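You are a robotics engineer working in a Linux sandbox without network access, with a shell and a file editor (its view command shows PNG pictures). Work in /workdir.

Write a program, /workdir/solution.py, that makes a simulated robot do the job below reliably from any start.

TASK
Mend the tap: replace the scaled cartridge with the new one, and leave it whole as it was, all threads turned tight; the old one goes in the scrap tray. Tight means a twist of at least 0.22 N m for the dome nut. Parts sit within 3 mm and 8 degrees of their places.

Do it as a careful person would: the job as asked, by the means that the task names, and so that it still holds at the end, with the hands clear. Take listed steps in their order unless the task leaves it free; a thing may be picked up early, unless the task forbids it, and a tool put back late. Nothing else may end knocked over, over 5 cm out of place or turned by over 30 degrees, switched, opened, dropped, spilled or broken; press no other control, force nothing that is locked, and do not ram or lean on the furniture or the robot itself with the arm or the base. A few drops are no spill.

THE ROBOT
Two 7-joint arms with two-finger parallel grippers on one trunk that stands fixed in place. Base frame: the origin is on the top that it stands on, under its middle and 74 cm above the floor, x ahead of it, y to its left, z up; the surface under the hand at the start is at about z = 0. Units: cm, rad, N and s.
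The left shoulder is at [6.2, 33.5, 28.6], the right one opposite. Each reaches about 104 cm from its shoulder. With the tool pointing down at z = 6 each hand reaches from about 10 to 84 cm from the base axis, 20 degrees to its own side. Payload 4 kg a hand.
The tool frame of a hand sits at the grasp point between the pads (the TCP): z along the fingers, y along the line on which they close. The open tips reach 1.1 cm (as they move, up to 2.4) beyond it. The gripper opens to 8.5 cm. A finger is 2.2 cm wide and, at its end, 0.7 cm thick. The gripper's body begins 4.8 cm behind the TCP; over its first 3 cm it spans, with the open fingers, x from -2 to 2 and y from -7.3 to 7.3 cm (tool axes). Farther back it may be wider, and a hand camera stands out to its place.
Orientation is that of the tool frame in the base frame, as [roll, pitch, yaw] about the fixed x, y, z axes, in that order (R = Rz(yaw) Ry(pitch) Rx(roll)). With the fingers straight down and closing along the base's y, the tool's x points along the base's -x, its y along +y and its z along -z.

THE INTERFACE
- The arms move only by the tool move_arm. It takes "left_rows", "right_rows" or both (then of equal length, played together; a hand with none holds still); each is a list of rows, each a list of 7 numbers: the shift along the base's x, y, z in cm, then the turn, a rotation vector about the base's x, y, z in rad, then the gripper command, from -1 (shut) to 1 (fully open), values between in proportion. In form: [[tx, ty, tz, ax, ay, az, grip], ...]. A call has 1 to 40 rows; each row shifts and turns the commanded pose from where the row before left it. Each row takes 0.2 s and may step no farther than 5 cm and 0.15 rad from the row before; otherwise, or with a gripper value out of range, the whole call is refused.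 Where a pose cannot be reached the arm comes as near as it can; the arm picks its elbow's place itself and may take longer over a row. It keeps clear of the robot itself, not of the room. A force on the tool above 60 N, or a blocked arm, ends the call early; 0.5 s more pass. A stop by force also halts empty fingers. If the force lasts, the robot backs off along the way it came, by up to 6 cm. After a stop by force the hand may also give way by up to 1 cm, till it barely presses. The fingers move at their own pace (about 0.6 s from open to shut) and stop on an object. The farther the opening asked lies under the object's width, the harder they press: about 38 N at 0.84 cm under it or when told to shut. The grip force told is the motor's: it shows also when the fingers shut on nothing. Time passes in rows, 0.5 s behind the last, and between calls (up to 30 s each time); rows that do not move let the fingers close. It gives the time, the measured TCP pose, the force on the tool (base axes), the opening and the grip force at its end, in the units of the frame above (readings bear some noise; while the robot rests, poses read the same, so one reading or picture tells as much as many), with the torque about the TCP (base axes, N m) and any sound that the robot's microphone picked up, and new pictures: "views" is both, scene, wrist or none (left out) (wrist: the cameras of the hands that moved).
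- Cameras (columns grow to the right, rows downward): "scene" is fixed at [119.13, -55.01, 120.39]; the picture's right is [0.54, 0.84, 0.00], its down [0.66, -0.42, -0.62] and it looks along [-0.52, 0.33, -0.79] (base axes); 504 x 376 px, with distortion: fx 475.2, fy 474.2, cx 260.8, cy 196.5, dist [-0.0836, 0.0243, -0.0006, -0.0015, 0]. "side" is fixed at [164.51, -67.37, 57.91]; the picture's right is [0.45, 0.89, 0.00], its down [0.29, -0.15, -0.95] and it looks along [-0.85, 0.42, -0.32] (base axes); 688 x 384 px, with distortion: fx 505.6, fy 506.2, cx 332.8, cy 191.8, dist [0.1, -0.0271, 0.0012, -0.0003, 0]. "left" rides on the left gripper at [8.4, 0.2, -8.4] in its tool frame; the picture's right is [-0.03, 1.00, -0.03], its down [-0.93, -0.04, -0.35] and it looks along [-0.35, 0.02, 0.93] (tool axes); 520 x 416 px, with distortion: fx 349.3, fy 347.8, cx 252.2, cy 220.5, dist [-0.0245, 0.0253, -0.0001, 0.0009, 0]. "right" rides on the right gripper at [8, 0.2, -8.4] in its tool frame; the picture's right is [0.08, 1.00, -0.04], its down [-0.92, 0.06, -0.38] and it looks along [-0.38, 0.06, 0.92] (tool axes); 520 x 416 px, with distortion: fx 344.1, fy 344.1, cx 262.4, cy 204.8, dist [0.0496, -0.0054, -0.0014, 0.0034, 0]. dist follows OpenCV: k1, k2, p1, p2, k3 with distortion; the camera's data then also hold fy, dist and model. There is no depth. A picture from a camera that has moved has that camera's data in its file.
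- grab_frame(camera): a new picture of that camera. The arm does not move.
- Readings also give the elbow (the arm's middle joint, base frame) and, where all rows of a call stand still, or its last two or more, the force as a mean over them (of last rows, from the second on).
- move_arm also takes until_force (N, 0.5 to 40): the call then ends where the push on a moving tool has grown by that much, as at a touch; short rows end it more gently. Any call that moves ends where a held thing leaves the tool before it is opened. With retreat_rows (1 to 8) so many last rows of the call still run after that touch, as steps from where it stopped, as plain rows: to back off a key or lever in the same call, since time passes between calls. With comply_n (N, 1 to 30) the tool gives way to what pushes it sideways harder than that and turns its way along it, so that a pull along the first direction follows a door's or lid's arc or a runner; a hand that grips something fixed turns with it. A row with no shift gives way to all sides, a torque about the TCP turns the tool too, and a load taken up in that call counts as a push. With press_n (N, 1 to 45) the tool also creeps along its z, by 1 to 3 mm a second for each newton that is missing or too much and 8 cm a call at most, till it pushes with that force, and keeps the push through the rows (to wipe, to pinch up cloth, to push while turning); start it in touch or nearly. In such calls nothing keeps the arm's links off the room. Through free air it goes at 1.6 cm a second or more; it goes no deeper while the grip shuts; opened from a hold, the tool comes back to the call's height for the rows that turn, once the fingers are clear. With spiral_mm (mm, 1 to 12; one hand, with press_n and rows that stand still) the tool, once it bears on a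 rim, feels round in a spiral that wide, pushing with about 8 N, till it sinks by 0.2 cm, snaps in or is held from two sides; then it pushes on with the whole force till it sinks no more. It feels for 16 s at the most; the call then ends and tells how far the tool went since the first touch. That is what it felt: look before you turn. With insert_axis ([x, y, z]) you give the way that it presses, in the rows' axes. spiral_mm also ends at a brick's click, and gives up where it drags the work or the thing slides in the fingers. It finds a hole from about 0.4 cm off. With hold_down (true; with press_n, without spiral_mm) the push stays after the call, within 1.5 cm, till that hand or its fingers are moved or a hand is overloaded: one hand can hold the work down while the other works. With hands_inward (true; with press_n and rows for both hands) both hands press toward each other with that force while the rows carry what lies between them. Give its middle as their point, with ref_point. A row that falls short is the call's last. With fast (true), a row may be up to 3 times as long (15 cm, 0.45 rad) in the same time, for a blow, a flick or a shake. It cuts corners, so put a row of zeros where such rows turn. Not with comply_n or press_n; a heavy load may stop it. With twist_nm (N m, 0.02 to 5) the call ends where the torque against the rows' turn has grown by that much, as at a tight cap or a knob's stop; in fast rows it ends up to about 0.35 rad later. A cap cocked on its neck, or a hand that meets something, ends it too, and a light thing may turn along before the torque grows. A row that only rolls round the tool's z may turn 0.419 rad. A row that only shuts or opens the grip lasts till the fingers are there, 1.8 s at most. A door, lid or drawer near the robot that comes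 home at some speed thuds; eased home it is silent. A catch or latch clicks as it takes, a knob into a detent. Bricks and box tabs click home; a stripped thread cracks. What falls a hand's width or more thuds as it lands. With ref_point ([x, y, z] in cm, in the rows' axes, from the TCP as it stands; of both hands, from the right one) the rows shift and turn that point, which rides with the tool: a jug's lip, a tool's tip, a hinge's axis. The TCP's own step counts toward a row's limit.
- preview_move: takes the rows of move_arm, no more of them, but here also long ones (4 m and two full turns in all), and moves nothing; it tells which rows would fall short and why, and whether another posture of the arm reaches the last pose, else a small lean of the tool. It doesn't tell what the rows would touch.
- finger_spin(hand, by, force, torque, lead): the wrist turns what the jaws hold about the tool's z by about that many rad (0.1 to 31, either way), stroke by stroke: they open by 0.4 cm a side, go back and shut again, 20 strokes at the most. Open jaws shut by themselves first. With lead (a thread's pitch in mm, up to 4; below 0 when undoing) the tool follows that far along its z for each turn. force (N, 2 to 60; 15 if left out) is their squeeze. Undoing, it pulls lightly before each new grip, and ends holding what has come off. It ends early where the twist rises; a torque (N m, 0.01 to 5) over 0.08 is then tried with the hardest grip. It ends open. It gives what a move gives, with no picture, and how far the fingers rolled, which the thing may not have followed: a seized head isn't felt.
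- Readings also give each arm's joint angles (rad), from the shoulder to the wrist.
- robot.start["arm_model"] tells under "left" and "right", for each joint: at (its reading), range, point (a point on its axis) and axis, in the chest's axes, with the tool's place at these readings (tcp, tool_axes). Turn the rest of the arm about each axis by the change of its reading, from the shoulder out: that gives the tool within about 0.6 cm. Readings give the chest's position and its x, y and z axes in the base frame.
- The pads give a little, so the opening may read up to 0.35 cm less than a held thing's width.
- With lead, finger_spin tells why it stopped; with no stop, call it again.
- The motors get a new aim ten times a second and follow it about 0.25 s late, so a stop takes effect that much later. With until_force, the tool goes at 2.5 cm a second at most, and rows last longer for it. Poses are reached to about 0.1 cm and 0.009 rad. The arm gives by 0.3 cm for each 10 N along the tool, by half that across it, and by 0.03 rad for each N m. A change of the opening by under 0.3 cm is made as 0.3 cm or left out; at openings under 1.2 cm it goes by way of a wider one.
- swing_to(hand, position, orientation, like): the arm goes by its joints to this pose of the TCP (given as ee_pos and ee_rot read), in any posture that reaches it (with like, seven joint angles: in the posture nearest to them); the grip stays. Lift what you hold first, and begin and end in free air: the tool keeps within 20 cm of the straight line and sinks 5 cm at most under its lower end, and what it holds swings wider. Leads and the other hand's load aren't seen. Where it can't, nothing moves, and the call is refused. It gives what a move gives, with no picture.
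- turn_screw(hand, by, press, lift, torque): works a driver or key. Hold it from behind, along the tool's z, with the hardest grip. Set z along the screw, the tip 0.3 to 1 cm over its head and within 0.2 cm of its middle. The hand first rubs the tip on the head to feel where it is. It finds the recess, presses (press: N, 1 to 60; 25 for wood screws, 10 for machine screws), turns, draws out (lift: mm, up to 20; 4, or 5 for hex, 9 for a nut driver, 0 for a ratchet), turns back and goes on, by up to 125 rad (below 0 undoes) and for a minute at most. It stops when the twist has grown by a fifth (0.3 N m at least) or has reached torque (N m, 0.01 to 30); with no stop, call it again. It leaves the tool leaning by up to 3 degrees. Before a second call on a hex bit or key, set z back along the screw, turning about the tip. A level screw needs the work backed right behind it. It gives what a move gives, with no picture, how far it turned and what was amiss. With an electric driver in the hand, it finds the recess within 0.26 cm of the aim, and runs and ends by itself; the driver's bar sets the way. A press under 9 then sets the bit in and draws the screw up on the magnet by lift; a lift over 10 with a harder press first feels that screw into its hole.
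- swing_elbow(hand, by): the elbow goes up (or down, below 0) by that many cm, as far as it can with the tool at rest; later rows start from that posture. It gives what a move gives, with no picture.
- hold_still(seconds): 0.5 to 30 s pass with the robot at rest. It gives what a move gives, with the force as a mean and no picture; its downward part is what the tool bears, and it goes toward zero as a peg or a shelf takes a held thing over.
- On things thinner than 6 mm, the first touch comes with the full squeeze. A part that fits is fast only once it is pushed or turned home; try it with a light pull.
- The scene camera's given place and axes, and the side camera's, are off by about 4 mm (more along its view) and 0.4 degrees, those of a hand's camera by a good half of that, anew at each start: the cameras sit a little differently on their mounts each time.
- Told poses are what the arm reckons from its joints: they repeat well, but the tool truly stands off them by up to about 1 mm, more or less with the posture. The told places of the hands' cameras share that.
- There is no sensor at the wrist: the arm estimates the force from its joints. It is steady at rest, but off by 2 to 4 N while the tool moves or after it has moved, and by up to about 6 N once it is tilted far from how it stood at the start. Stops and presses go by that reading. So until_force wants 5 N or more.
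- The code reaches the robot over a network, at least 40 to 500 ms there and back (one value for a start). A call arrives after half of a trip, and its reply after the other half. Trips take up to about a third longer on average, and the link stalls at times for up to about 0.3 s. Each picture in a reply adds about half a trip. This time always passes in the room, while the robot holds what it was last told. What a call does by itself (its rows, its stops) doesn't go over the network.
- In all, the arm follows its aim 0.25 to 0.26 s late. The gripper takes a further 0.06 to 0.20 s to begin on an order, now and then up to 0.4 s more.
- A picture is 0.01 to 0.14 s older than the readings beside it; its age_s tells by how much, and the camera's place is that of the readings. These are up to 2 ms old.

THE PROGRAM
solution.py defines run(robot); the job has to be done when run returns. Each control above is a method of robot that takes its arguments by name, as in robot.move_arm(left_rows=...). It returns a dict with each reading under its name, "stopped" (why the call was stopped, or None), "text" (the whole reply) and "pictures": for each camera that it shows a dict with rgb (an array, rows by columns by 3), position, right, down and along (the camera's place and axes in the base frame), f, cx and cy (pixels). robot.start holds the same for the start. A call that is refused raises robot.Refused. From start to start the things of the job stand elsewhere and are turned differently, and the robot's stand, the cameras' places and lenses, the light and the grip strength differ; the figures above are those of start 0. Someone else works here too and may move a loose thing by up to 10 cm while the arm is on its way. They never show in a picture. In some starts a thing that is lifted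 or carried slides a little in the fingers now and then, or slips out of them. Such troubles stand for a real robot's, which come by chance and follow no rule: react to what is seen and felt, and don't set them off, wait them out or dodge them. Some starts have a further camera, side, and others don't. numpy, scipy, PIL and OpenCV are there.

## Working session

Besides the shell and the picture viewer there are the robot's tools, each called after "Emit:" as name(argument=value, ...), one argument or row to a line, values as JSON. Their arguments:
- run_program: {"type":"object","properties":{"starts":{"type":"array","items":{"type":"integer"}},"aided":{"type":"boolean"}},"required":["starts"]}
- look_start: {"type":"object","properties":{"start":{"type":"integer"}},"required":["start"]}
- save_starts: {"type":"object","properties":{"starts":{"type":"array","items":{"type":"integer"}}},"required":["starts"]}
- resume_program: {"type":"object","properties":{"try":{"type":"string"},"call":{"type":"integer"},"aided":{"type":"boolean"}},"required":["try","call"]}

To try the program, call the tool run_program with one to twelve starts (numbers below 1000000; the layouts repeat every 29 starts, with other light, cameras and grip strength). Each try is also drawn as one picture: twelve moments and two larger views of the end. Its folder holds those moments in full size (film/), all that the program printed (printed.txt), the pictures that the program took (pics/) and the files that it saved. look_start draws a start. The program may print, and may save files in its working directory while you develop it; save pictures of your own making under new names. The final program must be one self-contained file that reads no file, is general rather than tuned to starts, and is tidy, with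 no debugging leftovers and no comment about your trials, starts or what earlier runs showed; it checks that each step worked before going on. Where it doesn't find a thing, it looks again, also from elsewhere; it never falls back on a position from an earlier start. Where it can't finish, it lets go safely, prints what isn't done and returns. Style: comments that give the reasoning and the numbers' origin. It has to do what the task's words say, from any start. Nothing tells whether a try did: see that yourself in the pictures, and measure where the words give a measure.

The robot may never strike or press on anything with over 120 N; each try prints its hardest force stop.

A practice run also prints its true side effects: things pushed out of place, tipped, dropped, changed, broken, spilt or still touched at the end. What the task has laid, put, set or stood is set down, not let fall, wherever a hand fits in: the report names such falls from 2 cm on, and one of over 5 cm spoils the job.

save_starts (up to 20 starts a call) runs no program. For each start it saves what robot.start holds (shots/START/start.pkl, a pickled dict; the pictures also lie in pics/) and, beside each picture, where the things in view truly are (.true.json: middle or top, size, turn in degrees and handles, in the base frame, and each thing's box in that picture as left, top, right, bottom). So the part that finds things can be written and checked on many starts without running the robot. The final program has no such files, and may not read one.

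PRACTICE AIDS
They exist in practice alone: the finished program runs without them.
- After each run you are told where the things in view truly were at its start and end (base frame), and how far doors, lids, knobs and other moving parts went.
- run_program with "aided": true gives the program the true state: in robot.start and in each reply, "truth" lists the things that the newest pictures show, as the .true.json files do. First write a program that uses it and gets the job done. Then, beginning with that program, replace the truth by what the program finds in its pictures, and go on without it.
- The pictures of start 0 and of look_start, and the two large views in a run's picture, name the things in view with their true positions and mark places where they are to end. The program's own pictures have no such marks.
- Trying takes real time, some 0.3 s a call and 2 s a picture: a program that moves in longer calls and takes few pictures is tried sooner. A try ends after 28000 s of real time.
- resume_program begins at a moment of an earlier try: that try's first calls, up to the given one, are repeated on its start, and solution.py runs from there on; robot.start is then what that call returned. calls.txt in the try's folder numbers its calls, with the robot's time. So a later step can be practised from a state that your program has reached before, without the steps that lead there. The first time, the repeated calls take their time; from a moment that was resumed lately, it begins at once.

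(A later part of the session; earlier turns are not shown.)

```bash
cd /workdir; grep '##' runs/020_start0/log.txt | cut -c1-220; tail -n 9 runs/020_start0/log.txt | cut -c1-200; echo; grep '##' runs/020_start1/log.txt| tail -n 2 | cut -c1-220; tail -n 5 runs/020_start1/log.txt | cut -c1-260; echo; tail -n 26 runs/020_start5/log.txt | cut -c1-260
```

```text
## survey 0.5400000214576721 [58.5, -16.0, 3.0] 18.0 [(array([ 38.27283573, -16.13117552,   2.3       ]), np.int64(4)), (array([24.33677101, 57.8016777 ,  2.3       ]), np.int64(2))] [(array([82.04441833, -3.50289774,  1
## measure [np.float64(0.38), np.float64(0.2)] [57.25, -16.56, 0.04] 18.82 99.11 [0.1, 0.16, 0.09] [0.01, -0.21, 0.06]
## hold (130, -24, np.float64(0.32907051754847944), [np.float64(15.720276530690523), np.float64(8.62994489829412), np.float64(12.75)])
## hold (130, -24, np.float64(0.32907051754847944), [np.float64(15.720276530690523), np.float64(8.62994489829412), np.float64(12.75)])
41 78.1 hold_tap/travel/step l [21.99, 60.69, 39.96] roll -58.4 F [-0.8, -0.6, 0.7] T 0.19 w 8.53    
42 80.5 hold_tap/travel/swing l [40.63, 58.3, 40.0] roll -105.1 F [-1.6, 0.9, -0.1] T -0.14 w 8.53 [-0.3, 0.1, 0.0, 1.6, 0.4, 1.3, 2.1]   
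43 83.2 hold_tap/travel/swing l [59.61, 31.84, 39.97] roll -169.6 F [0.8, 1.8, 2.0] T 0.08 w 8.53 [0.3, 0.2, -0.0, 1.7, 0.7, 0.9, 2.2]   
44 86.0 hold_tap/travel/swing l [46.88, -10.87, 32.97] roll 112.9 F [1.0, 1.3, 2.3] T -0.1 w 8.53 [1.0, 0.3, -0.0, 1.9, 1.2, 0.4, 2.1]   
45 89.2 hold_tap/move/step l [46.89, -10.85, 10.23] roll 113.1 F [0.5, 0.6, 4.1] T 0.16 w 8.53    
46 102.6 remove_lever/hold_tap/swing l [46.92, -10.81, 10.25] roll 112.6 F [-0.1, -0.7, 2.6] T 0.16 w 8.53 [1.0, 0.7, -0.0, 2.1, -0.6, -0.7, -2.5]   
47 105.1 hold_tap/move/step l [52.35, -14.06, 6.22] roll 112.6 F [-0.5, -0.2, 3.3] T 0.04 w 8.53    
48 107.7 feel/move/step l [52.23, -14.07, 4.05] roll 112.6 F [-0.6, -0.3, 3.5] T 0.29 w 8.53  {'until_force': 7}  

## measure [np.float64(0.43), np.float64(0.26)] [27.11, 0.73, -0.66] 71.62 107.92 [0.03, 0.27, -0.01] [0.34, -0.18, 0.21]
## hold (80, 0, np.float64(0.12222423868663554), [np.float64(8.73336838350274), np.float64(11.496839513379733), np.float64(6.548667907714844)])
## hold (80, 0, np.float64(0.12222423868663554), [np.float64(8.73336838350274), np.float64(11.496839513379733), np.float64(6.548667907714844)])
39 74.2 hold_tap/travel/step r [22.01, -60.65, 39.97] roll -13.9 F [0.8, 1.2, 0.9] T -0.07 w 8.51    
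40 76.7 hold_tap/travel/swing r [35.31, -48.53, 40.0] roll 26.8 F [-1.3, -1.1, 0.0] T -0.13 w 8.51 [-0.3, 0.1, -0.0, 1.4, 0.2, 1.7, 0.8]   
41 79.5 hold_tap/travel/swing r [41.07, -29.94, 40.0] roll 67.9 F [0.3, -0.4, -0.3] T -0.19 w 8.51 [0.4, 0.3, -0.0, 1.3, 0.4, 1.8, 0.8]   
42 REFUSED swing_to remove_lever/hold_tap/travel/swing it found no way there; nothing moved {'position': [35.22, -8.99, 40.0], 'like': [1.09, 0.41, -0.0, 1.27, 0.54, 1.92, 0.89]}

44 70.2 remove_lever/hold_tap/swing r [59.14, 7.13, 9.9] roll -113.8 F [-0.7, -1.6, -0.3] T 0.02 w 8.51 [0.4, 0.8, -0.0, 1.8, -1.9, 0.6, -0.6]   
45 72.4 hold_tap/move/step r [61.73, 12.88, 5.88] roll -113.8 F [-1.1, -0.3, -0.1] T -0.04 w 8.51    
46 75.0 feel/move/step r [61.71, 12.89, 4.45] roll -114.1 F [0.8, -0.2, 0.3] T 0.16 w 8.51  {'until_force': 7}  
## touch [-0.02, -0.01, -0.54]
47 76.2 remove_lever/hold_tap/step r [61.73, 12.96, 4.4] roll -114.0 F [-1.0, -2.1, 6.3] T 0.31 w 8.57    
48 77.3 remove_lever/hold_tap/step r [61.65, 13.09, 4.32] roll -114.4 F [-3.8, -2.5, 13.4] T 0.27 w 8.61    
49 78.4 remove_lever/hold_tap/step r [61.65, 13.09, 4.3] roll -114.5 F [-5.6, -4.8, 20.8] T 0.21 w 8.61    
50 79.6 remove_lever/hold_tap/step r [61.64, 13.08, 4.29] roll -114.7 F [-5.7, -4.5, 27.1] T 0.15 w 8.61    
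51 80.5 remove_lever/hold_tap/step r [61.62, 13.07, 4.28] roll -115.0 F [-2.7, -1.7, 28.4] T 0.0 w 8.61    
52 81.3 remove_lever/hold_tap/step r [61.61, 13.07, 4.27] roll -115.1 F [-3.3, -2.5, 31.2] T 0.0 w 8.64    
53 82.0 remove_lever/hold_tap/step r [61.61, 13.06, 4.26] roll -115.2 F [-3.2, -1.3, 32.6] T -0.05 w 8.64    
54 84.4 over_tap/travel/step l [61.49, 18.5, 25.02] roll -13.6 F [-1.7, -0.6, 0.7] T -0.07 w 8.51    
55 86.3 over_tap/travel/swing l [63.92, 17.82, 19.49] roll -13.9 F [-0.4, 1.8, 1.4] T 0.11 w 8.51 [0.3, 0.8, 0.0, 1.1, -0.0, 1.3, -0.0]   
56 PIC 013_remove_lever-take_from_tap-over_tap-check_tap 
## tap 0.45 [63.91, 17.82, -0.1] 165.98 moved [-0.01, -0.04, 0.0]
57 87.6 take/jaws/step l [63.9, 17.83, 19.53] roll -13.9 F [-0.2, 1.7, 1.2] T 0.12 w 5.24    
58 88.3 take/move/step l [63.95, 17.82, 17.52] roll -13.9 F [0.3, 1.4, 1.2] T 0.01 w 5.24    
59 91.1 feel/move/step l [63.87, 17.84, 15.0] roll -13.9 F [0.1, 0.7, 0.8] T 0.14 w 5.24  {'until_force': 7}  
60 92.2 take/jaws/step l [63.89, 17.86, 15.07] roll -13.9 F [0.3, 1.4, 2.2] T 0.06 w 3.59    
61 96.8 remove_lever/pull_off/step l [63.92, 17.82, 18.97] roll -13.9 F [-1.2, 0.8, -0.4] T -0.2 w 3.59    ['heard: pop']
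62 97.6 rise/move/step l [63.88, 17.81, 19.52] roll -13.9 F [-1.3, 1.3, 0.2] T -0.09 w 3.59    
63 PIC 014_remove_lever-pull_off-check_tap tap lever [61.2, 18.4, 18.3] y166.0 t0 | scaled cartridge [63.8, 17.8, 11.0] y166.0 t0
## load lever 0.56 [0.03, 0.0, 2.63] [-0.21, -0.01, 0.2] [0.21, 3.86, -1.5]
## tap 0.44 [63.92, 17.82, -0.1] 165.76 moved [0.01, 0.0, 0.0]
## parking lever [18.91, -2.15, 2.54] 3.95 [11.84000015258789]
64 REFUSED swing_to remove_lever/set_down/travel/swing it found no way there; nothing moved {'position': [42.85, -0.39, 19.49], 'like': [0.73, 0.54, 0.0, 1.5, -0.0, 1.1, -0.0]}
```

```bash
cd /workdir && sed -n '/## measure/,$p' runs/020_start8/log.txt | grep -v 'regrip\|travel' | cut -c1-175
```

```text
## measure [np.float64(0.55), np.float64(0.35)] [53.99, 26.77, -0.24] 177.65 104.4 [0.08, -0.02, 0.15] [-0.2, 0.08, 0.03]
## hold (55, 24, np.float64(0.1565210127421274), [np.float64(15.82670489646268), np.float64(9.88092179360197), np.float64(9.6985445022583)])
40 87.8 hold_tap/move/step r [46.35, 17.46, 10.13] roll -91.6 F [-0.5, -0.5, -0.6] T 0.17 w 8.5    
41 89.5 remove_lever/hold_tap/swing r [46.29, 17.47, 10.08] roll -91.6 F [-1.1, -0.3, -1.3] T -0.06 w 8.5 [0.8, 0.8, -0.1, 2.0, -0.0, -0.6, -2.6]   
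42 91.9 hold_tap/move/step r [50.08, 22.44, 6.06] roll -91.6 F [-1.4, -0.1, -0.9] T 0.04 w 8.5    
43 93.6 feel/move/step r [50.16, 22.46, 5.83] roll -91.7 F [-0.3, -1.1, 1.5] T 0.05 w 8.5  {'until_force': 7}  
## touch [0.02, 0.0, 0.65]
44 95.0 remove_lever/hold_tap/step r [49.96, 22.67, 5.65] roll -91.6 F [-3.7, -2.0, 6.8] T 0.21 w 8.54    
45 96.3 remove_lever/hold_tap/step r [49.75, 22.87, 5.43] roll -91.6 F [-4.8, 0.8, 9.6] T 0.22 w 8.62    
46 97.7 remove_lever/hold_tap/step r [49.6, 22.99, 5.3] roll -91.5 F [-5.0, -0.7, 15.6] T 0.41 w 8.54    
47 99.0 remove_lever/hold_tap/step r [49.47, 23.12, 5.16] roll -91.4 F [-6.8, -0.6, 21.3] T 0.36 w 8.46    
48 100.2 remove_lever/hold_tap/step r [49.34, 23.21, 5.05] roll -91.3 F [-6.5, -0.8, 24.5] T 0.39 w 8.42    
49 101.4 remove_lever/hold_tap/step r [49.21, 23.31, 4.97] roll -91.3 F [-5.9, -0.6, 26.9] T 0.39 w 8.39    
50 102.8 remove_lever/hold_tap/step r [49.15, 23.4, 4.89] roll -91.1 F [-5.3, 1.5, 29.1] T 0.27 w 8.39    
51 103.9 remove_lever/hold_tap/step r [49.06, 23.47, 4.84] roll -91.1 F [-5.1, 0.4, 30.4] T 0.39 w 8.35    
52 104.8 remove_lever/hold_tap/step r [49.02, 23.51, 4.8] roll -91.0 F [-5.0, 0.4, 31.9] T 0.35 w 8.35    
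53 105.8 remove_lever/hold_tap/step r [48.98, 23.55, 4.77] roll -90.9 F [-3.2, 0.4, 32.4] T 0.43 w 8.31    
56 PIC 013_remove_lever-take_from_tap-over_tap-check_tap 
## tap 0.49 [53.98, 26.77, -0.24] 177.38 moved [-0.01, 0.0, 0.0]
57 112.0 take/jaws/step l [53.96, 26.77, 20.65] roll -2.4 F [-2.1, 0.0, 1.6] T 0.05 w 5.42    
58 113.2 take/move/step l [53.97, 26.78, 18.43] roll -2.4 F [1.1, 0.8, 0.4] T 0.03 w 5.42    
59 116.1 feel/move/step l [53.96, 26.73, 15.71] roll -2.4 F [-0.5, -0.2, 2.4] T -0.06 w 5.42  {'until_force': 7}  
60 118.0 take/jaws/step l [53.97, 26.78, 15.73] roll -2.4 F [-0.5, 0.7, 2.8] T -0.16 w 3.82    
61 122.8 remove_lever/pull_off/step l [53.96, 26.78, 19.69] roll -2.4 F [-1.2, 0.6, -1.2] T 0.11 w 3.82    ['heard: pop']
62 123.7 rise/move/step l [53.97, 26.74, 20.65] roll -2.4 F [-0.1, -1.0, -0.8] T -0.02 w 3.82    
63 PIC 014_remove_lever-pull_off-check_tap tap lever [51.1, 26.8, 19.4] y177.0 t0
## load lever 0.5 [0.01, 0.0, 2.61] [-0.12, -0.02, 0.12] [0.61, -0.35, -0.6]
## tap 0.53 [53.97, 26.76, -0.24] 177.27 moved [-0.01, -0.0, 0.0]
## parking lever [61.46, 4.26, 2.37] 6 [14.350000381469727]
65 PIC 015_remove_lever-set_down dome nut [54.1, 26.8, 11.1] y177.0 t0 | tap lever [58.9, 5.5, 19.4] y153.0 t0
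## load lever 0.58 [0.01, 0.0, 2.61] [0.07, -0.02, -0.27] [-0.05, 2.0, -0.73]
66 130.9 set_down/move/step l [61.46, 4.23, 3.56] roll -27.3 F [0.0, 0.8, -0.3] T 0.25 w 3.82    
67 133.3 feel/move/step l [61.44, 4.29, 2.21] roll -27.3 F [-0.2, -0.3, 3.8] T 0.16 w 3.82  {'until_force': 7}  
## setdown [-0.02, 0.03, -0.16]
68 134.6 release/jaws/step l [61.43, 4.29, 2.21] roll -27.3 F [-0.4, -0.2, 3.7] T 0.17 w 5.5    
69 137.9 rise/move/step l [61.39, 4.26, 20.64] roll -27.3 F [1.4, -0.5, 0.8] T 0.07 w 5.5    
71 PIC 016_remove_nut-take_from_tap-over_tap-check_tap tap lever [58.9, 5.6, 1.0] y153.0 t0
## tap 0.51 [53.98, 26.75, -0.24] 177.31 moved [0.01, -0.02, 0.0]
72 142.1 take/jaws/step l [53.95, 26.78, 20.63] roll -7.4 F [0.6, -1.0, 1.4] T 0.08 w 6.67    
73 143.5 take/move/step l [54.01, 26.74, 15.34] roll -7.4 F [-0.6, 0.8, 2.1] T 0.12 w 6.67    
74 146.8 feel/move/step l [53.98, 26.75, 12.15] roll -7.4 F [-0.9, 0.3, 2.2] T 0.1 w 6.67  {'until_force': 7}  
75 148.7 take/jaws/step l [53.98, 26.8, 12.2] roll -7.4 F [-1.1, 0.3, 4.6] T 0.07 w 5.15    
76 152.5 remove_nut/step l [54.08, 26.73, 12.29] roll 112.9 F [2.8, -0.2, -10.1] T -0.06 w 5.15    
## undo 1 0.09
77 153.4 remove_nut/move/step l [54.08, 26.73, 12.29] roll 112.8 F [-0.5, 0.0, 0.6] T 0.13 w 5.15    
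82 163.6 remove_nut/step l [54.06, 26.76, 12.27] roll 112.8 F [3.2, -1.0, -7.2] T -0.09 w 5.19    
## undo 2 0.03
83 164.6 remove_nut/move/step l [54.06, 26.76, 12.27] roll 112.6 F [0.7, 0.7, 1.2] T 0.04 w 5.19    
88 174.9 remove_nut/step l [54.08, 26.7, 12.36] roll 113.2 F [3.3, -1.4, -7.3] T -0.06 w 5.15    
## undo 3 0.05
89 175.9 remove_nut/move/step l [54.08, 26.7, 12.36] roll 113.0 F [-1.5, 0.4, -0.1] T -0.02 w 5.15    
94 186.3 remove_nut/step l [54.07, 26.74, 12.34] roll 112.8 F [4.1, -0.5, -6.2] T -0.13 w 5.15    
## undo 4 0.01
95 187.2 remove_nut/move/step l [54.07, 26.74, 12.34] roll 112.8 F [-0.8, 1.4, 0.7] T -0.06 w 5.15    
100 197.4 remove_nut/step l [54.07, 26.72, 12.43] roll 113.1 F [2.0, -0.5, -8.8] T 0.18 w 5.19    
## undo 5 0.07
101 198.4 remove_nut/move/step l [54.07, 26.72, 12.42] roll 113.1 F [-2.4, 1.2, 0.7] T 0.24 w 5.19    
106 209.0 remove_nut/step l [54.03, 26.75, 12.55] roll 113.0 F [3.7, 0.7, -10.5] T 0.16 w 5.15    
## undo 6 0.06
107 209.9 remove_nut/move/step l [54.04, 26.75, 12.55] roll 113.1 F [-0.7, 1.6, -2.3] T 0.23 w 5.15    
112 220.3 remove_nut/step l [54.08, 26.72, 12.56] roll 112.8 F [3.1, -0.8, -9.2] T 0.0 w 5.15    
## undo 7 0.08
113 221.3 remove_nut/move/step l [54.08, 26.72, 12.55] roll 113.0 F [-0.6, 1.0, -0.6] T -0.02 w 5.15    
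118 231.8 remove_nut/step l [54.07, 26.72, 12.63] roll 112.9 F [3.4, -1.2, -9.0] T 0.24 w 5.19    
## undo 8 0.06
119 232.7 remove_nut/move/step l [54.07, 26.72, 12.63] roll 113.1 F [-0.9, 0.5, -0.6] T 0.32 w 5.19    
124 243.2 remove_nut/step l [53.95, 26.72, 13.03] roll 112.9 F [-0.1, -1.2, 0.5] T 0.07 w 5.15    
## undo 9 0.47
125 244.8 remove_nut/step l [53.99, 26.73, 13.85] roll 112.8 F [-2.1, 1.3, -0.8] T 0.12 w 5.15    
126 247.1 remove_nut/step l [53.98, 26.74, 17.86] roll 112.8 F [0.0, 0.5, 0.3] T -0.03 w 5.15    
127 248.3 rise/move/step l [53.99, 26.77, 20.67] roll 112.8 F [-1.9, 0.5, -1.5] T -0.16 w 5.15    
128 PIC 017_remove_nut-check_tap dome nut [54.0, 26.8, 19.8] y178.0 t0
## load dome nut 0.55 [0.01, 0.0, 2.57] [0.09, 0.01, -0.23] [-0.06, 0.04, -0.05]
## tap 0.4 [53.98, 26.75, -0.24] 177.93 moved [-0.0, 0.01, 0.0]
## parking dome nut [71.47, 31.75, 2.33] 5.28 [8.25]
133 PIC 018_remove_nut-set_down dome nut [71.6, 31.8, 19.7] y64.0 t0
## load dome nut 0.59 [0.01, 0.0, 2.57] [0.07, -0.01, -0.26] [-0.26, -0.2, -0.03]
134 264.7 set_down/move/step l [71.46, 31.74, 3.51] roll -1.0 F [-0.8, -0.7, 2.3] T 0.07 w 5.15    
135 267.5 feel/move/step l [71.51, 31.76, 2.12] roll -1.0 F [-1.2, -1.5, 2.1] T 0.18 w 5.15  {'until_force': 7}  
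## setdown [0.04, 0.01, -0.21]
136 268.8 release/jaws/step l [71.52, 31.76, 2.12] roll -1.0 F [-1.2, -1.5, 1.8] T 0.19 w 6.79    
137 272.2 rise/move/step l [71.55, 31.76, 20.63] roll -1.0 F [-0.5, 0.0, 0.7] T 0.08 w 6.79    
141 PIC 019_remove_cartridge-take_from_tap-over_tap-check_tap dome nut [71.6, 31.7, 1.2] y64.0 t0
## tap 0.44 [54.01, 26.75, -0.24] 177.63 moved [0.03, -0.01, 0.0]
142 279.6 take/jaws/step l [53.97, 26.75, 20.7] roll 52.8 F [1.1, 1.2, 1.5] T 0.12 w 3.94    
143 280.8 take/move/step l [54.02, 26.77, 17.65] roll 52.7 F [-1.4, 0.7, 2.1] T -0.03 w 3.94    
144 284.6 feel/move/step l [54.05, 26.77, 13.89] roll 52.7 F [0.4, 0.6, 2.8] T 0.09 w 3.94  {'until_force': 7}  
145 285.9 take/jaws/step l [54.04, 26.77, 13.9] roll 52.7 F [0.9, 1.1, 2.8] T 0.04 w 2.3    
146 292.1 remove_cartridge/pull_off/step l [54.03, 26.75, 19.2] roll 52.8 F [1.0, 1.2, 0.1] T 0.01 w 2.3    
147 293.1 rise/move/step l [53.93, 26.75, 20.7] roll 52.7 F [-0.2, -0.3, -0.6] T -0.12 w 2.3    
148 PIC 020_remove_cartridge-pull_off-check_tap body [51.9, 27.0, 5.4] y178.0 t0 | scaled cartridge [53.8, 26.8, 18.2] y178.0 t0
## load old cartridge 0.29 [-0.04, 0.0, 5.92] [0.13, 0.02, -0.0] [-0.3, 1.55, -0.06]
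## tap 0.43 [53.76, 26.82, -0.24] 177.89 moved [-0.25, 0.08, 0.0]
149 295.9 let_tap_go/move/step r [49.08, 24.08, 7.1] roll -90.1 F [1.1, -3.9, -19.3] T 0.17 w 8.5    
150 297.6 let_tap_go/move/step r [45.5, 19.52, 13.67] roll -90.4 F [0.1, -0.5, -1.2] T 0.04 w 8.5    
151 300.7 let_tap_go/move/step r [45.5, 19.51, 36.4] roll -90.4 F [0.3, -0.3, -1.2] T 0.14 w 8.5    
158 PIC 021_scrap_cartridge body [51.6, 27.8, 5.4] y172.0 t0 | scaled cartridge [24.3, 10.4, 18.2] y73.0 t0
## tray [24.3, 10.28, 1.8] [array([23.59769821, 10.06234169,  1.56137151])]
160 PIC 022_scrap_cartridge-set_down scaled cartridge [24.3, 10.4, 18.2] y74.0 t0
## load old cartridge 0.51 [-0.04, 0.0, 5.92] [0.04, 0.01, -0.05] [-0.14, 0.79, 0.22]
161 320.7 set_down/move/step l [24.3, 10.22, 7.28] roll -51.2 F [0.0, -0.1, 1.1] T 0.12 w 2.3    
162 323.0 feel/move/step l [24.23, 10.29, 5.95] roll -51.2 F [-0.5, 0.3, 3.0] T -0.04 w 2.3  {'until_force': 7}  
## setdown [-0.07, 0.01, -0.13]
163 324.2 release/jaws/step l [24.24, 10.27, 5.94] roll -51.2 F [-0.3, -0.1, 2.7] T -0.06 w 3.86    
164 326.9 rise/move/step l [24.28, 10.31, 20.73] roll -51.2 F [-0.1, 0.8, -1.6] T -0.01 w 3.86    
165 PIC 023_scrap_cartridge scaled cartridge [24.3, 10.4, 3.5] y74.0 t0 | scrap tray [23.7, 10.0, 0.9] y147.0 t0
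169 PIC 024_fit_cartridge-fetch-find 
```

```bash
cd /workdir && cat mk.sh && wc -l src/*.py && cat src/a_head.py src/s_shape.py src/b_view.py
```

```text
cd /workdir; cat src/a_head.py src/s_shape.py src/b_view.py src/d_find.py src/e_fit.py src/c_arm.py src/f_job.py src/dev.py > solution.py; python -m pyflakes solution.py 2>/dev/null; python -c "import solution"
   89 src/a_head.py
   49 src/b_view.py
  164 src/c_arm.py
  125 src/d_find.py
   53 src/dev.py
  116 src/e_fit.py
  537 src/f_job.py
   42 src/s_shape.py
   25 src/x_survey.py
 1200 total
"""Mend the mixer tap: change its scaled cartridge for the new one."""
import itertools

import cv2
import numpy as np
from scipy.optimize import least_squares, minimize
from scipy.spatial.distance import cdist
from scipy.spatial.transform import Rotation

UP = np.array([0.0, 0.0, 1.0])
DEG = np.pi / 180


class Failed(Exception):
    """A step did not work; the message says what was seen or felt."""


# ---------------------------------------------------------------- geometry

def turn(vector):
    return Rotation.from_rotvec(vector).as_matrix()


def turn_z(angle):
    return turn(angle * UP)


def heading(angle):
    return np.stack([np.cos(angle), np.sin(angle), np.zeros_like(angle)], axis=-1)


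def bearing(vector):
    return np.arctan2(vector[1], vector[0])


def wrap(angle):
    return (angle + np.pi) % (2 * np.pi) - np.pi


def flat_distance(a, b):
    return np.linalg.norm((np.asarray(a) - b)[..., :2], axis=-1)


def at_height(point, z):
    return np.array([point[0], point[1], z])


class Pose:
    """A place with its axes as columns. Called with its own points, it gives base-frame ones."""

    def __init__(self, origin, axes):
        self.origin, self.axes = np.array(origin, float), axes

    def __call__(self, points):
        return self.origin + np.asarray(points) @ self.axes.T

    def __mul__(self, other):
        return Pose(self(other.origin), self.axes @ other.axes)

    def inverse(self):
        return Pose(-self.origin @ self.axes, self.axes.T)

    def moved(self, shift, spin=(0, 0, 0)):
        return Pose(self.origin + shift, turn(spin) @ self.axes)

    @property
    def yaw(self):
        return bearing(self.axes[:, 0])

    @property
    def tilt(self):
        return np.arccos(np.clip(self.axes[2, 2], -1, 1))


def tool_axes(roll, lean=0.0, lean_to=0.0):
    """Fingers down and the camera toward `roll`; then the wrist leans toward `lean_to`."""
    return turn(lean * heading(lean_to + np.pi / 2)) @ turn_z(roll) @ np.diag([1.0, -1.0, -1.0])


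def balls(start, end, radius):
    """A rod as rows of (x, y, z, radius)."""
    count = int(np.linalg.norm(np.subtract(end, start)) / radius) + 2
    return np.c_[np.linspace(start, end, count), np.full(count, radius)]


def gap(first, second):
    """The least distance between two sets of balls."""
    return (cdist(first[:, :3], second[:, :3]) - first[:, 3:] - second[:, 3]).min()


# ---------------------------------------------------------------- the parts

def box(x0, x1, half_width, z0, z1):
    return np.array(list(itertools.product((x0, x1), (-half_width, half_width), (z0, z1))), float)


def lathe(*rings):
    """A round solid from its (radius, height) pairs."""
    return np.vstack([radius * heading(np.arange(0, 360, 9) * DEG) + z * UP for radius, z in rings])


def raised(shape, z):
    return [(piece + z * UP, crisp) for piece, crisp in shape]


LEVER_FOOT, NUT_FOOT, CARTRIDGE_FOOT = 12.8, 9.45, 7.87
SLAB = [(box(-7.0, 10.7, 5.6, 2.8, 2.8), True), (lathe((3.1, 3), (3.1, 3.5)), False),
        (box(0, 10.7, 1.3, 5, 8.5), False), (lathe((2.6, 3), (2.6, 11)), False)]
NECK = [(lathe((2.08, 10.7)), True), (lathe((1.76, 10.7)), True)]
LEVER = [(box(0, 7.5, 0.78, 2.28, 2.28), True), (lathe((1.82, 0), (1.82, 2.2)), True),
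         (lathe((1.74, 2.3)), True)]
NUT = [(lathe((2.42, 0), (2.42, 1.47), (2.36, 1.9), (1.95, 2.4), (1.52, 2.8)), True),
       (lathe((1.2, 2.8)), True)]
CARTRIDGE = [(lathe((1.64, 0.1), (1.64, 3.2)), True), (lathe((1.64, 3.2)), True),
             (box(1.64, 1.9, 0.27, 2.4, 3.2), True), (box(1.1, 1.9, 0.27, 3.2, 3.2), True),
             (lathe((1.1, 3.2), (1.1, 4.68)), True), (lathe((1.07, 4.7)), True),
             (box(-0.41, 0.41, 0.41, 4.7, 6.32), True), (box(-0.4, 0.4, 0.4, 6.32, 6.32), True)]
WHOLE_TAP = SLAB + [(lathe((2.6, 11), (1.8, 15)), False)] + raised(LEVER, LEVER_FOOT)


def finger_tips(width):
    """How far the tips stand beyond the TCP; they swing back as the jaws open."""
    return np.interp(width, [0, 4.9, 7, 8.5], [2.4, 2.2, 1.75, 1.1])


def fingers(width):
    """The two fingers with their links, in the tool's frame."""
    tips = finger_tips(width)
    return [piece + [0, side * (width / 2 + piece[:, 1].max()), tips] for side in (-1, 1)
            for piece in (box(-1.15, 1.15, 0.45, -3.9, 0), box(-1.5, 1.5, 1.6, -6, -3.2))]


# ---------------------------------------------------------------- pictures

class View:
    """A picture with its camera: `axes` holds right, down and along as columns."""

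    def __init__(self, picture):
        self.rgb = cv2.GaussianBlur(np.asarray(picture["rgb"], np.float32), (0, 0), 0.6)
        self.position = np.array(picture["position"], float)
        self.axes = np.array([picture["right"], picture["down"], picture["along"]], float).T
        self.focal = np.array([picture["f"], picture.get("fy", picture["f"])], float)
        self.centre = np.array([picture["cx"], picture["cy"]], float)
        self.dist = np.array(picture.get("dist", np.zeros(5)), float)
        self.clear = np.ones(self.rgb.shape[:2], np.float32)  # 0 where the fingers are in the way
        # Colours are judged by ratios, which shadows and exposure leave alone.
        red, green, blue = np.moveaxis(np.log(self.rgb + 12), 2, 0)
        self.redness, self.blueness = red - green, blue - red

    def project(self, points, mount=None):
        """Pixels of points. `mount` shifts and turns the camera, in its own axes."""
        local = (points - self.position) @ self.axes
        if mount is not None:
            local = (local - mount[:3]) @ turn(mount[3:])
        depth = np.maximum(local[..., 2], 1e-3)
        x, y = local[..., 0] / depth, local[..., 1] / depth
        k1, k2, p1, p2, k3 = self.dist
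        r2 = np.minimum(x * x + y * y, 2.0)  # the lens model folds back far outside the picture
        gain = 1 + r2 * (k1 + r2 * (k2 + r2 * k3)) + 2 * np.clip(p1 * y + p2 * x, -0.1, 0.1)
        return np.stack([x * gain + p2 * r2, y * gain + p1 * r2], axis=-1) * self.focal + self.centre

    def unproject(self, pixels, z):
        """Where the rays through pixels meet the level z."""
        flat = (np.reshape(pixels, (-1, 1, 2)) - self.centre) / self.focal
        flat = cv2.undistortPoints(flat, np.eye(3), self.dist)[:, 0]
        rays = np.c_[flat, np.ones(len(flat))] @ self.axes.T
        return self.position + rays * ((z - self.position[2]) / np.minimum(rays[:, 2:], -1e-3))

    def remount(self, mount):
        self.position, self.axes = self.position + self.axes @ mount[:3], self.axes @ turn(mount[3:])

    def hide(self, points):
        pixels = np.clip(self.project(points), -5000, 5000).astype(np.int32)
        cv2.fillConvexPoly(self.clear, cv2.convexHull(pixels), 0)


def sample(image, pixels):
    """Values of an image at a 2-d array of pixels; 0 outside."""
    return cv2.remap(image.astype(np.float32), pixels.astype(np.float32), None, cv2.INTER_LINEAR)
```

```bash
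cd /workdir && cat src/d_find.py src/e_fit.py
```

```text
# ---------------------------------------------------------------- finding things roughly

CELL = 0.5


def table_grid(z):
    """Points over all that the arms reach."""
    x, y = np.meshgrid(np.arange(-10, 105, CELL), np.arange(-75, 75, CELL))
    return np.dstack([x, y, np.full_like(x, z)])


def blobs(view, mask, z):
    """For each patch of a mask, as if it lay at the level z: middle, sides, and if it is cut off."""
    mask = (mask & (view.clear > 0)).astype(np.uint8)
    rim = cv2.erode(view.clear, np.ones((5, 5)), borderValue=0) == 0
    for contour in cv2.findContours(mask, cv2.RETR_EXTERNAL, cv2.CHAIN_APPROX_NONE)[0]:
        if len(contour) >= 12:
            outline = view.unproject(contour, z)[:, :2].astype(np.float32)
            middle, sides, _ = cv2.minAreaRect(outline)
            yield at_height(middle, z), sorted(sides), rim[contour[:, 0, 1], contour[:, 0, 0]].any()


def see_cartridge(view, table):
    """Blue patches of the cartridge's size: its body is 3.3 wide and looks up to 9 long."""
    return [middle for middle, (narrow, wide), _ in blobs(view, view.blueness > 0.45, table + 2.3)
            if 1.8 < narrow < 5.5 and 2.8 < wide < 11]


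def see_tray(view, table):
    """Whole red squares of the tray's size. The wood is reddish too, so several limits are tried."""
    for limit in (0.85, 0.7, 0.55, 0.4):
        found = [middle for middle, (narrow, wide), cut in blobs(view, view.redness > limit, table + 1.8)
                 if not cut and narrow > 10 and wide < 18]
        if found:
            return found
    return []


def agreed(sightings):
    """Places in reach, those first that most views agree on. What is not on the table scatters."""
    left = np.array([point for point in sightings if np.linalg.norm(point) < 105]).reshape(-1, 3)
    places = []
    while len(left):
        near = cdist(left, left) < 2.5
        best = near[near.sum(axis=1).argmax()]
        places.append((left[best].mean(axis=0), best.sum()))
        left = left[~best]
    return places


def speckle(view):
    """1 where the picture is grey and grainy in every direction, as granite is and wood is not."""
    light = np.log(view.rgb.mean(axis=2) + 25)
    grain = np.sqrt(np.maximum(cv2.cornerMinEigenVal(light, 5), 0))
    return np.clip(cv2.medianBlur(grain, 5) / 0.02 - 0.6, 0, 1)


def find_slab(views):
    """The middle and the long direction of the granite slab, and how well it stands out."""
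    grid = table_grid(3.0)
    total = count = 0
    for view in views:
        pixels = view.project(grid)
        # Glare says nothing either way.
        seen = view.clear * (cv2.blur(view.rgb.min(axis=2), (5, 5)) < 235)
        total, count = total + sample(speckle(view) * seen, pixels), count + sample(seen, pixels)
    grainy = total / (count + 0.7)
    offsets = np.dstack(np.meshgrid(*[np.arange(-28, 29) * CELL] * 2))
    best = (-1.0, None, None)
    for yaw in np.arange(0, 180, 3) * DEG:
        beyond = (np.abs(offsets @ turn_z(yaw)[:2, :2]) - [9.4, 6.0]).max(axis=2)
        inside, border = (beyond < 0) & (beyond > -3), (beyond > 0) & (beyond < 2.5)
        match = cv2.filter2D(grainy, -1, inside / inside.sum() - border / border.sum())
        if match.max() > best[0]:
            best = (match.max(), grid.reshape(-1, 3)[match.argmax()], yaw)
    return best


def bare_wood(view, probes):
    """Where a view shows bare table. Its colour is learnt at probes, most of which lie on it."""
    tint = cv2.blur(np.dstack([view.redness, view.blueness]), (5, 5))
    pixels = view.project(probes)[None]
    tints = sample(tint, pixels)[sample(view.clear, pixels) > 0.99]
    # Wood is the warmer half of what is there, and clearly warmer than granite, paper or tiles.
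    tints = tints[tints[:, 1] < min(-0.25, np.median(tints[:, 1]) + 0.05)] if len(tints) else tints
    if len(tints) < 0.1 * len(probes):
        return np.zeros_like(view.clear)
    wood = np.median(tints, axis=0)
    return view.clear * (np.linalg.norm(tint - wood, axis=2) < 0.3 * np.linalg.norm(wood))


class Table:
    """A map of the bare table, and of what else stands on it besides the job's own things."""

    def __init__(self, views, things):
        grid = table_grid(0.0)
        self.corner = grid[0, 0, :2]
        ring = heading(np.arange(0, 360, 10) * DEG)
        probes = np.vstack([middle + radius * ring for middle, _ in things for radius in (11, 14)])
        votes = sum(sample(bare_wood(view, probes), view.project(grid)) for view in views)
        bare = cv2.medianBlur((votes > 2.5).astype(np.uint8), 5)
        self.bare = cv2.distanceTransform(bare, cv2.DIST_L2, 5) * CELL
        # Holes in the table's outline may be tall, as the leaflet is; outside it is free air.
        holes = np.zeros_like(bare)
        contours = cv2.findContours(bare, cv2.RETR_EXTERNAL, cv2.CHAIN_APPROX_SIMPLE)[0]
        if contours:
            cv2.fillConvexPoly(holes, cv2.convexHull(max(contours, key=cv2.contourArea)), 1)
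        holes[votes > 1.5] = 0
        for middle, radius in things:
            holes[flat_distance(grid, middle) < radius] = 0
        holes = cv2.morphologyEx(holes, cv2.MORPH_OPEN, np.ones((9, 9)))
        self.open = cv2.distanceTransform(1 - holes, cv2.DIST_L2, 5) * CELL

    def at(self, image, points):
        return sample(image, (np.reshape(points, (1, -1, 3))[..., :2] - self.corner) / CELL)[0]

    def bare_radius(self, points):
        return self.at(self.bare, points)

    def gap(self, body):
        """How far the balls that hang under the leaflet's height (27 cm) are from tall things."""
        low = body[body[:, 2] - body[:, 3] < 28]
        return (self.at(self.open, low[:, :3]) - low[:, 3]).min() if len(low) else np.inf


# ---------------------------------------------------------------- fitting outlines

def outline(view, shape, pose, scale):
    """Points on the visible edges of a shape, 2 px apart, with their normals in the picture."""
    points, normals = [], []
    clear = cv2.erode(view.clear, np.ones((7, 7)), borderValue=0)
    for piece, crisp in reversed(shape):
        pixels = view.project(pose(piece * scale))
        ring = cv2.convexHull(pixels.astype(np.float32), returnPoints=False).ravel()
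        ring = np.r_[ring, ring[0]]
        sides = np.diff(pixels[ring], axis=0)
        lengths = np.linalg.norm(sides, axis=1) + 1e-9
        run = np.r_[0, np.cumsum(lengths)]
        marks = np.arange(1, min(run[-1], 4000), 2)
        if crisp and len(marks):
            side = np.searchsorted(run, marks) - 1
            edge = np.stack([np.interp(marks, run, column) for column in piece[ring].T], axis=1)
            seen = sample(clear, view.project(pose(edge * scale))[None])[0] > 0.99
            points.append(edge[seen])
            normals.append((sides / lengths[:, None])[side[seen], ::-1] * [1, -1])
        # A piece hides those before it in the list, but not an edge that it shares with them.
        cover = np.zeros_like(clear)
        cv2.fillConvexPoly(cover, np.clip(pixels[ring], -5000, 5000).round().astype(np.int32), 1)
        clear *= 1 - cv2.erode(cover, np.ones((3, 3)))
    return np.vstack(points), np.vstack(normals)


def edges_across(view, pixels, normals, span):
    """Offsets (px) and strengths (0 to 1) of the edges that lie along each normal."""
    steps = np.arange(-span - 2, span + 3)
    colours = sample(view.rgb, pixels[:, None] + steps[:, None] * normals[:, None])
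    # Averaging along the outline keeps a true edge and evens out the granite's grain.
    colours = cv2.blur(colours, (1, 7))
    slope = np.linalg.norm(colours[:, 2:] - colours[:, :-2], axis=2)
    before, here, after = slope[:, :-2], slope[:, 1:-1], slope[:, 2:]
    peak = (here > before) & (here >= after)
    offsets = steps[2:-2] + peak * (after - before) / np.maximum(4 * here - 2 * (before + after), 1e-6)
    return offsets, peak * here ** 2 / (here ** 2 + 30.0 ** 2)


class Fit:
    """Lays a shape's outline on the edges in some views.

    `slack` tells how far each unknown may be off: shift (3, cm), turn (3, rad), scale, and the
    camera's shift and turn on its bracket (6). `search` is how far off (cm) an edge may lie.
    The score is the share of the outline that found an edge.
    """

    def __init__(self, views, shape, pose, scale, slack, search):
        self.views, self.shape, self.first, self.first_scale = views, shape, pose, scale
        self.slack = np.r_[slack, np.zeros(13 - len(slack))]
        self.unknowns, self.score = np.zeros(13), 0.0
        for distance in (search, search / 2, 0.1):
            self.refine(distance)
        self.pose, self.scale, self.mount = self.state(self.unknowns)

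    def state(self, unknowns):
        change = unknowns * self.slack
        return self.first.moved(change[:3], change[3:6]), self.first_scale + change[6], change[7:]

    def pixels(self, view, points, unknowns):
        pose, scale, mount = self.state(unknowns)
        return view.project(pose(points * scale), mount)

    def refine(self, distance):
        pose, scale, _ = self.state(self.unknowns)
        per_cm = np.mean([view.focal[0] / np.linalg.norm(pose.origin - view.position)
                          for view in self.views])
        span, rows = int(distance * per_cm) + 3, []
        for view in self.views:
            points, normals = outline(view, self.shape, pose, scale)
            if len(points) < 20:
                continue
            pixels = self.pixels(view, points, self.unknowns)
            slopes = [((self.pixels(view, points, self.unknowns + nudge) - pixels) * normals).sum(1) / 1e-3
                      for nudge in 1e-3 * np.eye(13)]
            rows.append((np.transpose(slopes), *edges_across(view, pixels, normals, span)))
        if not rows:
            self.score = 0.0
            return
        slopes, offsets, strengths = (np.vstack(part) for part in zip(*rows))
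        step = np.zeros(13)
        # Each point is drawn to the edges near it; the nearness shrinks till the true one is left.
        for blur in np.geomspace(span / 2, 0.7, 20):
            pulls = strengths * np.exp(-0.5 * ((offsets - (slopes @ step)[:, None]) / blur) ** 2)
            pull = pulls.sum(axis=1) + 1e-9
            # Neighbouring points share their errors, hence the small weight against the slack.
            weighted = slopes.T * (0.1 * pull / (pull + 0.3) / blur ** 2)
            step = np.linalg.solve(weighted @ slopes + np.eye(13),
                                   weighted @ ((pulls * offsets).sum(axis=1) / pull) - self.unknowns)
        self.unknowns, self.score = self.unknowns + step, pull.mean()


def scan(view, shape, poses, scale, shifts):
    """Tries a shape at each pose and shift; gives the poses, those on the clearest edges first."""
    slopes = [cv2.Sobel(cv2.GaussianBlur(view.rgb, (0, 0), 1.0), -1, *order) / 4 * view.clear[..., None]
              for order in ((1, 0), (0, 1))]
    found = []
    for pose in poses:
        points, normals = outline(view, shape, pose, scale)
        if len(points) < 20:
            continue
        pixels = view.project(pose(points * scale) + shifts[:, None])
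        across = sum(sample(slope, pixels) * part[:, None] for slope, part in zip(slopes, normals.T))
        strength = (across ** 2).sum(axis=2)
        scores = (strength / (strength + 20.0 ** 2)).mean(axis=1)
        found.append((scores.max(), pose.moved(shifts[scores.argmax()])))
    return [pose for _, pose in sorted(found, key=lambda item: -item[0])]


def square(radius, pitch):
    """Level shifts on a grid."""
    ticks = np.arange(-radius, radius + pitch / 2, pitch)
    return np.array(list(itertools.product(ticks, ticks, [0.0])))
```

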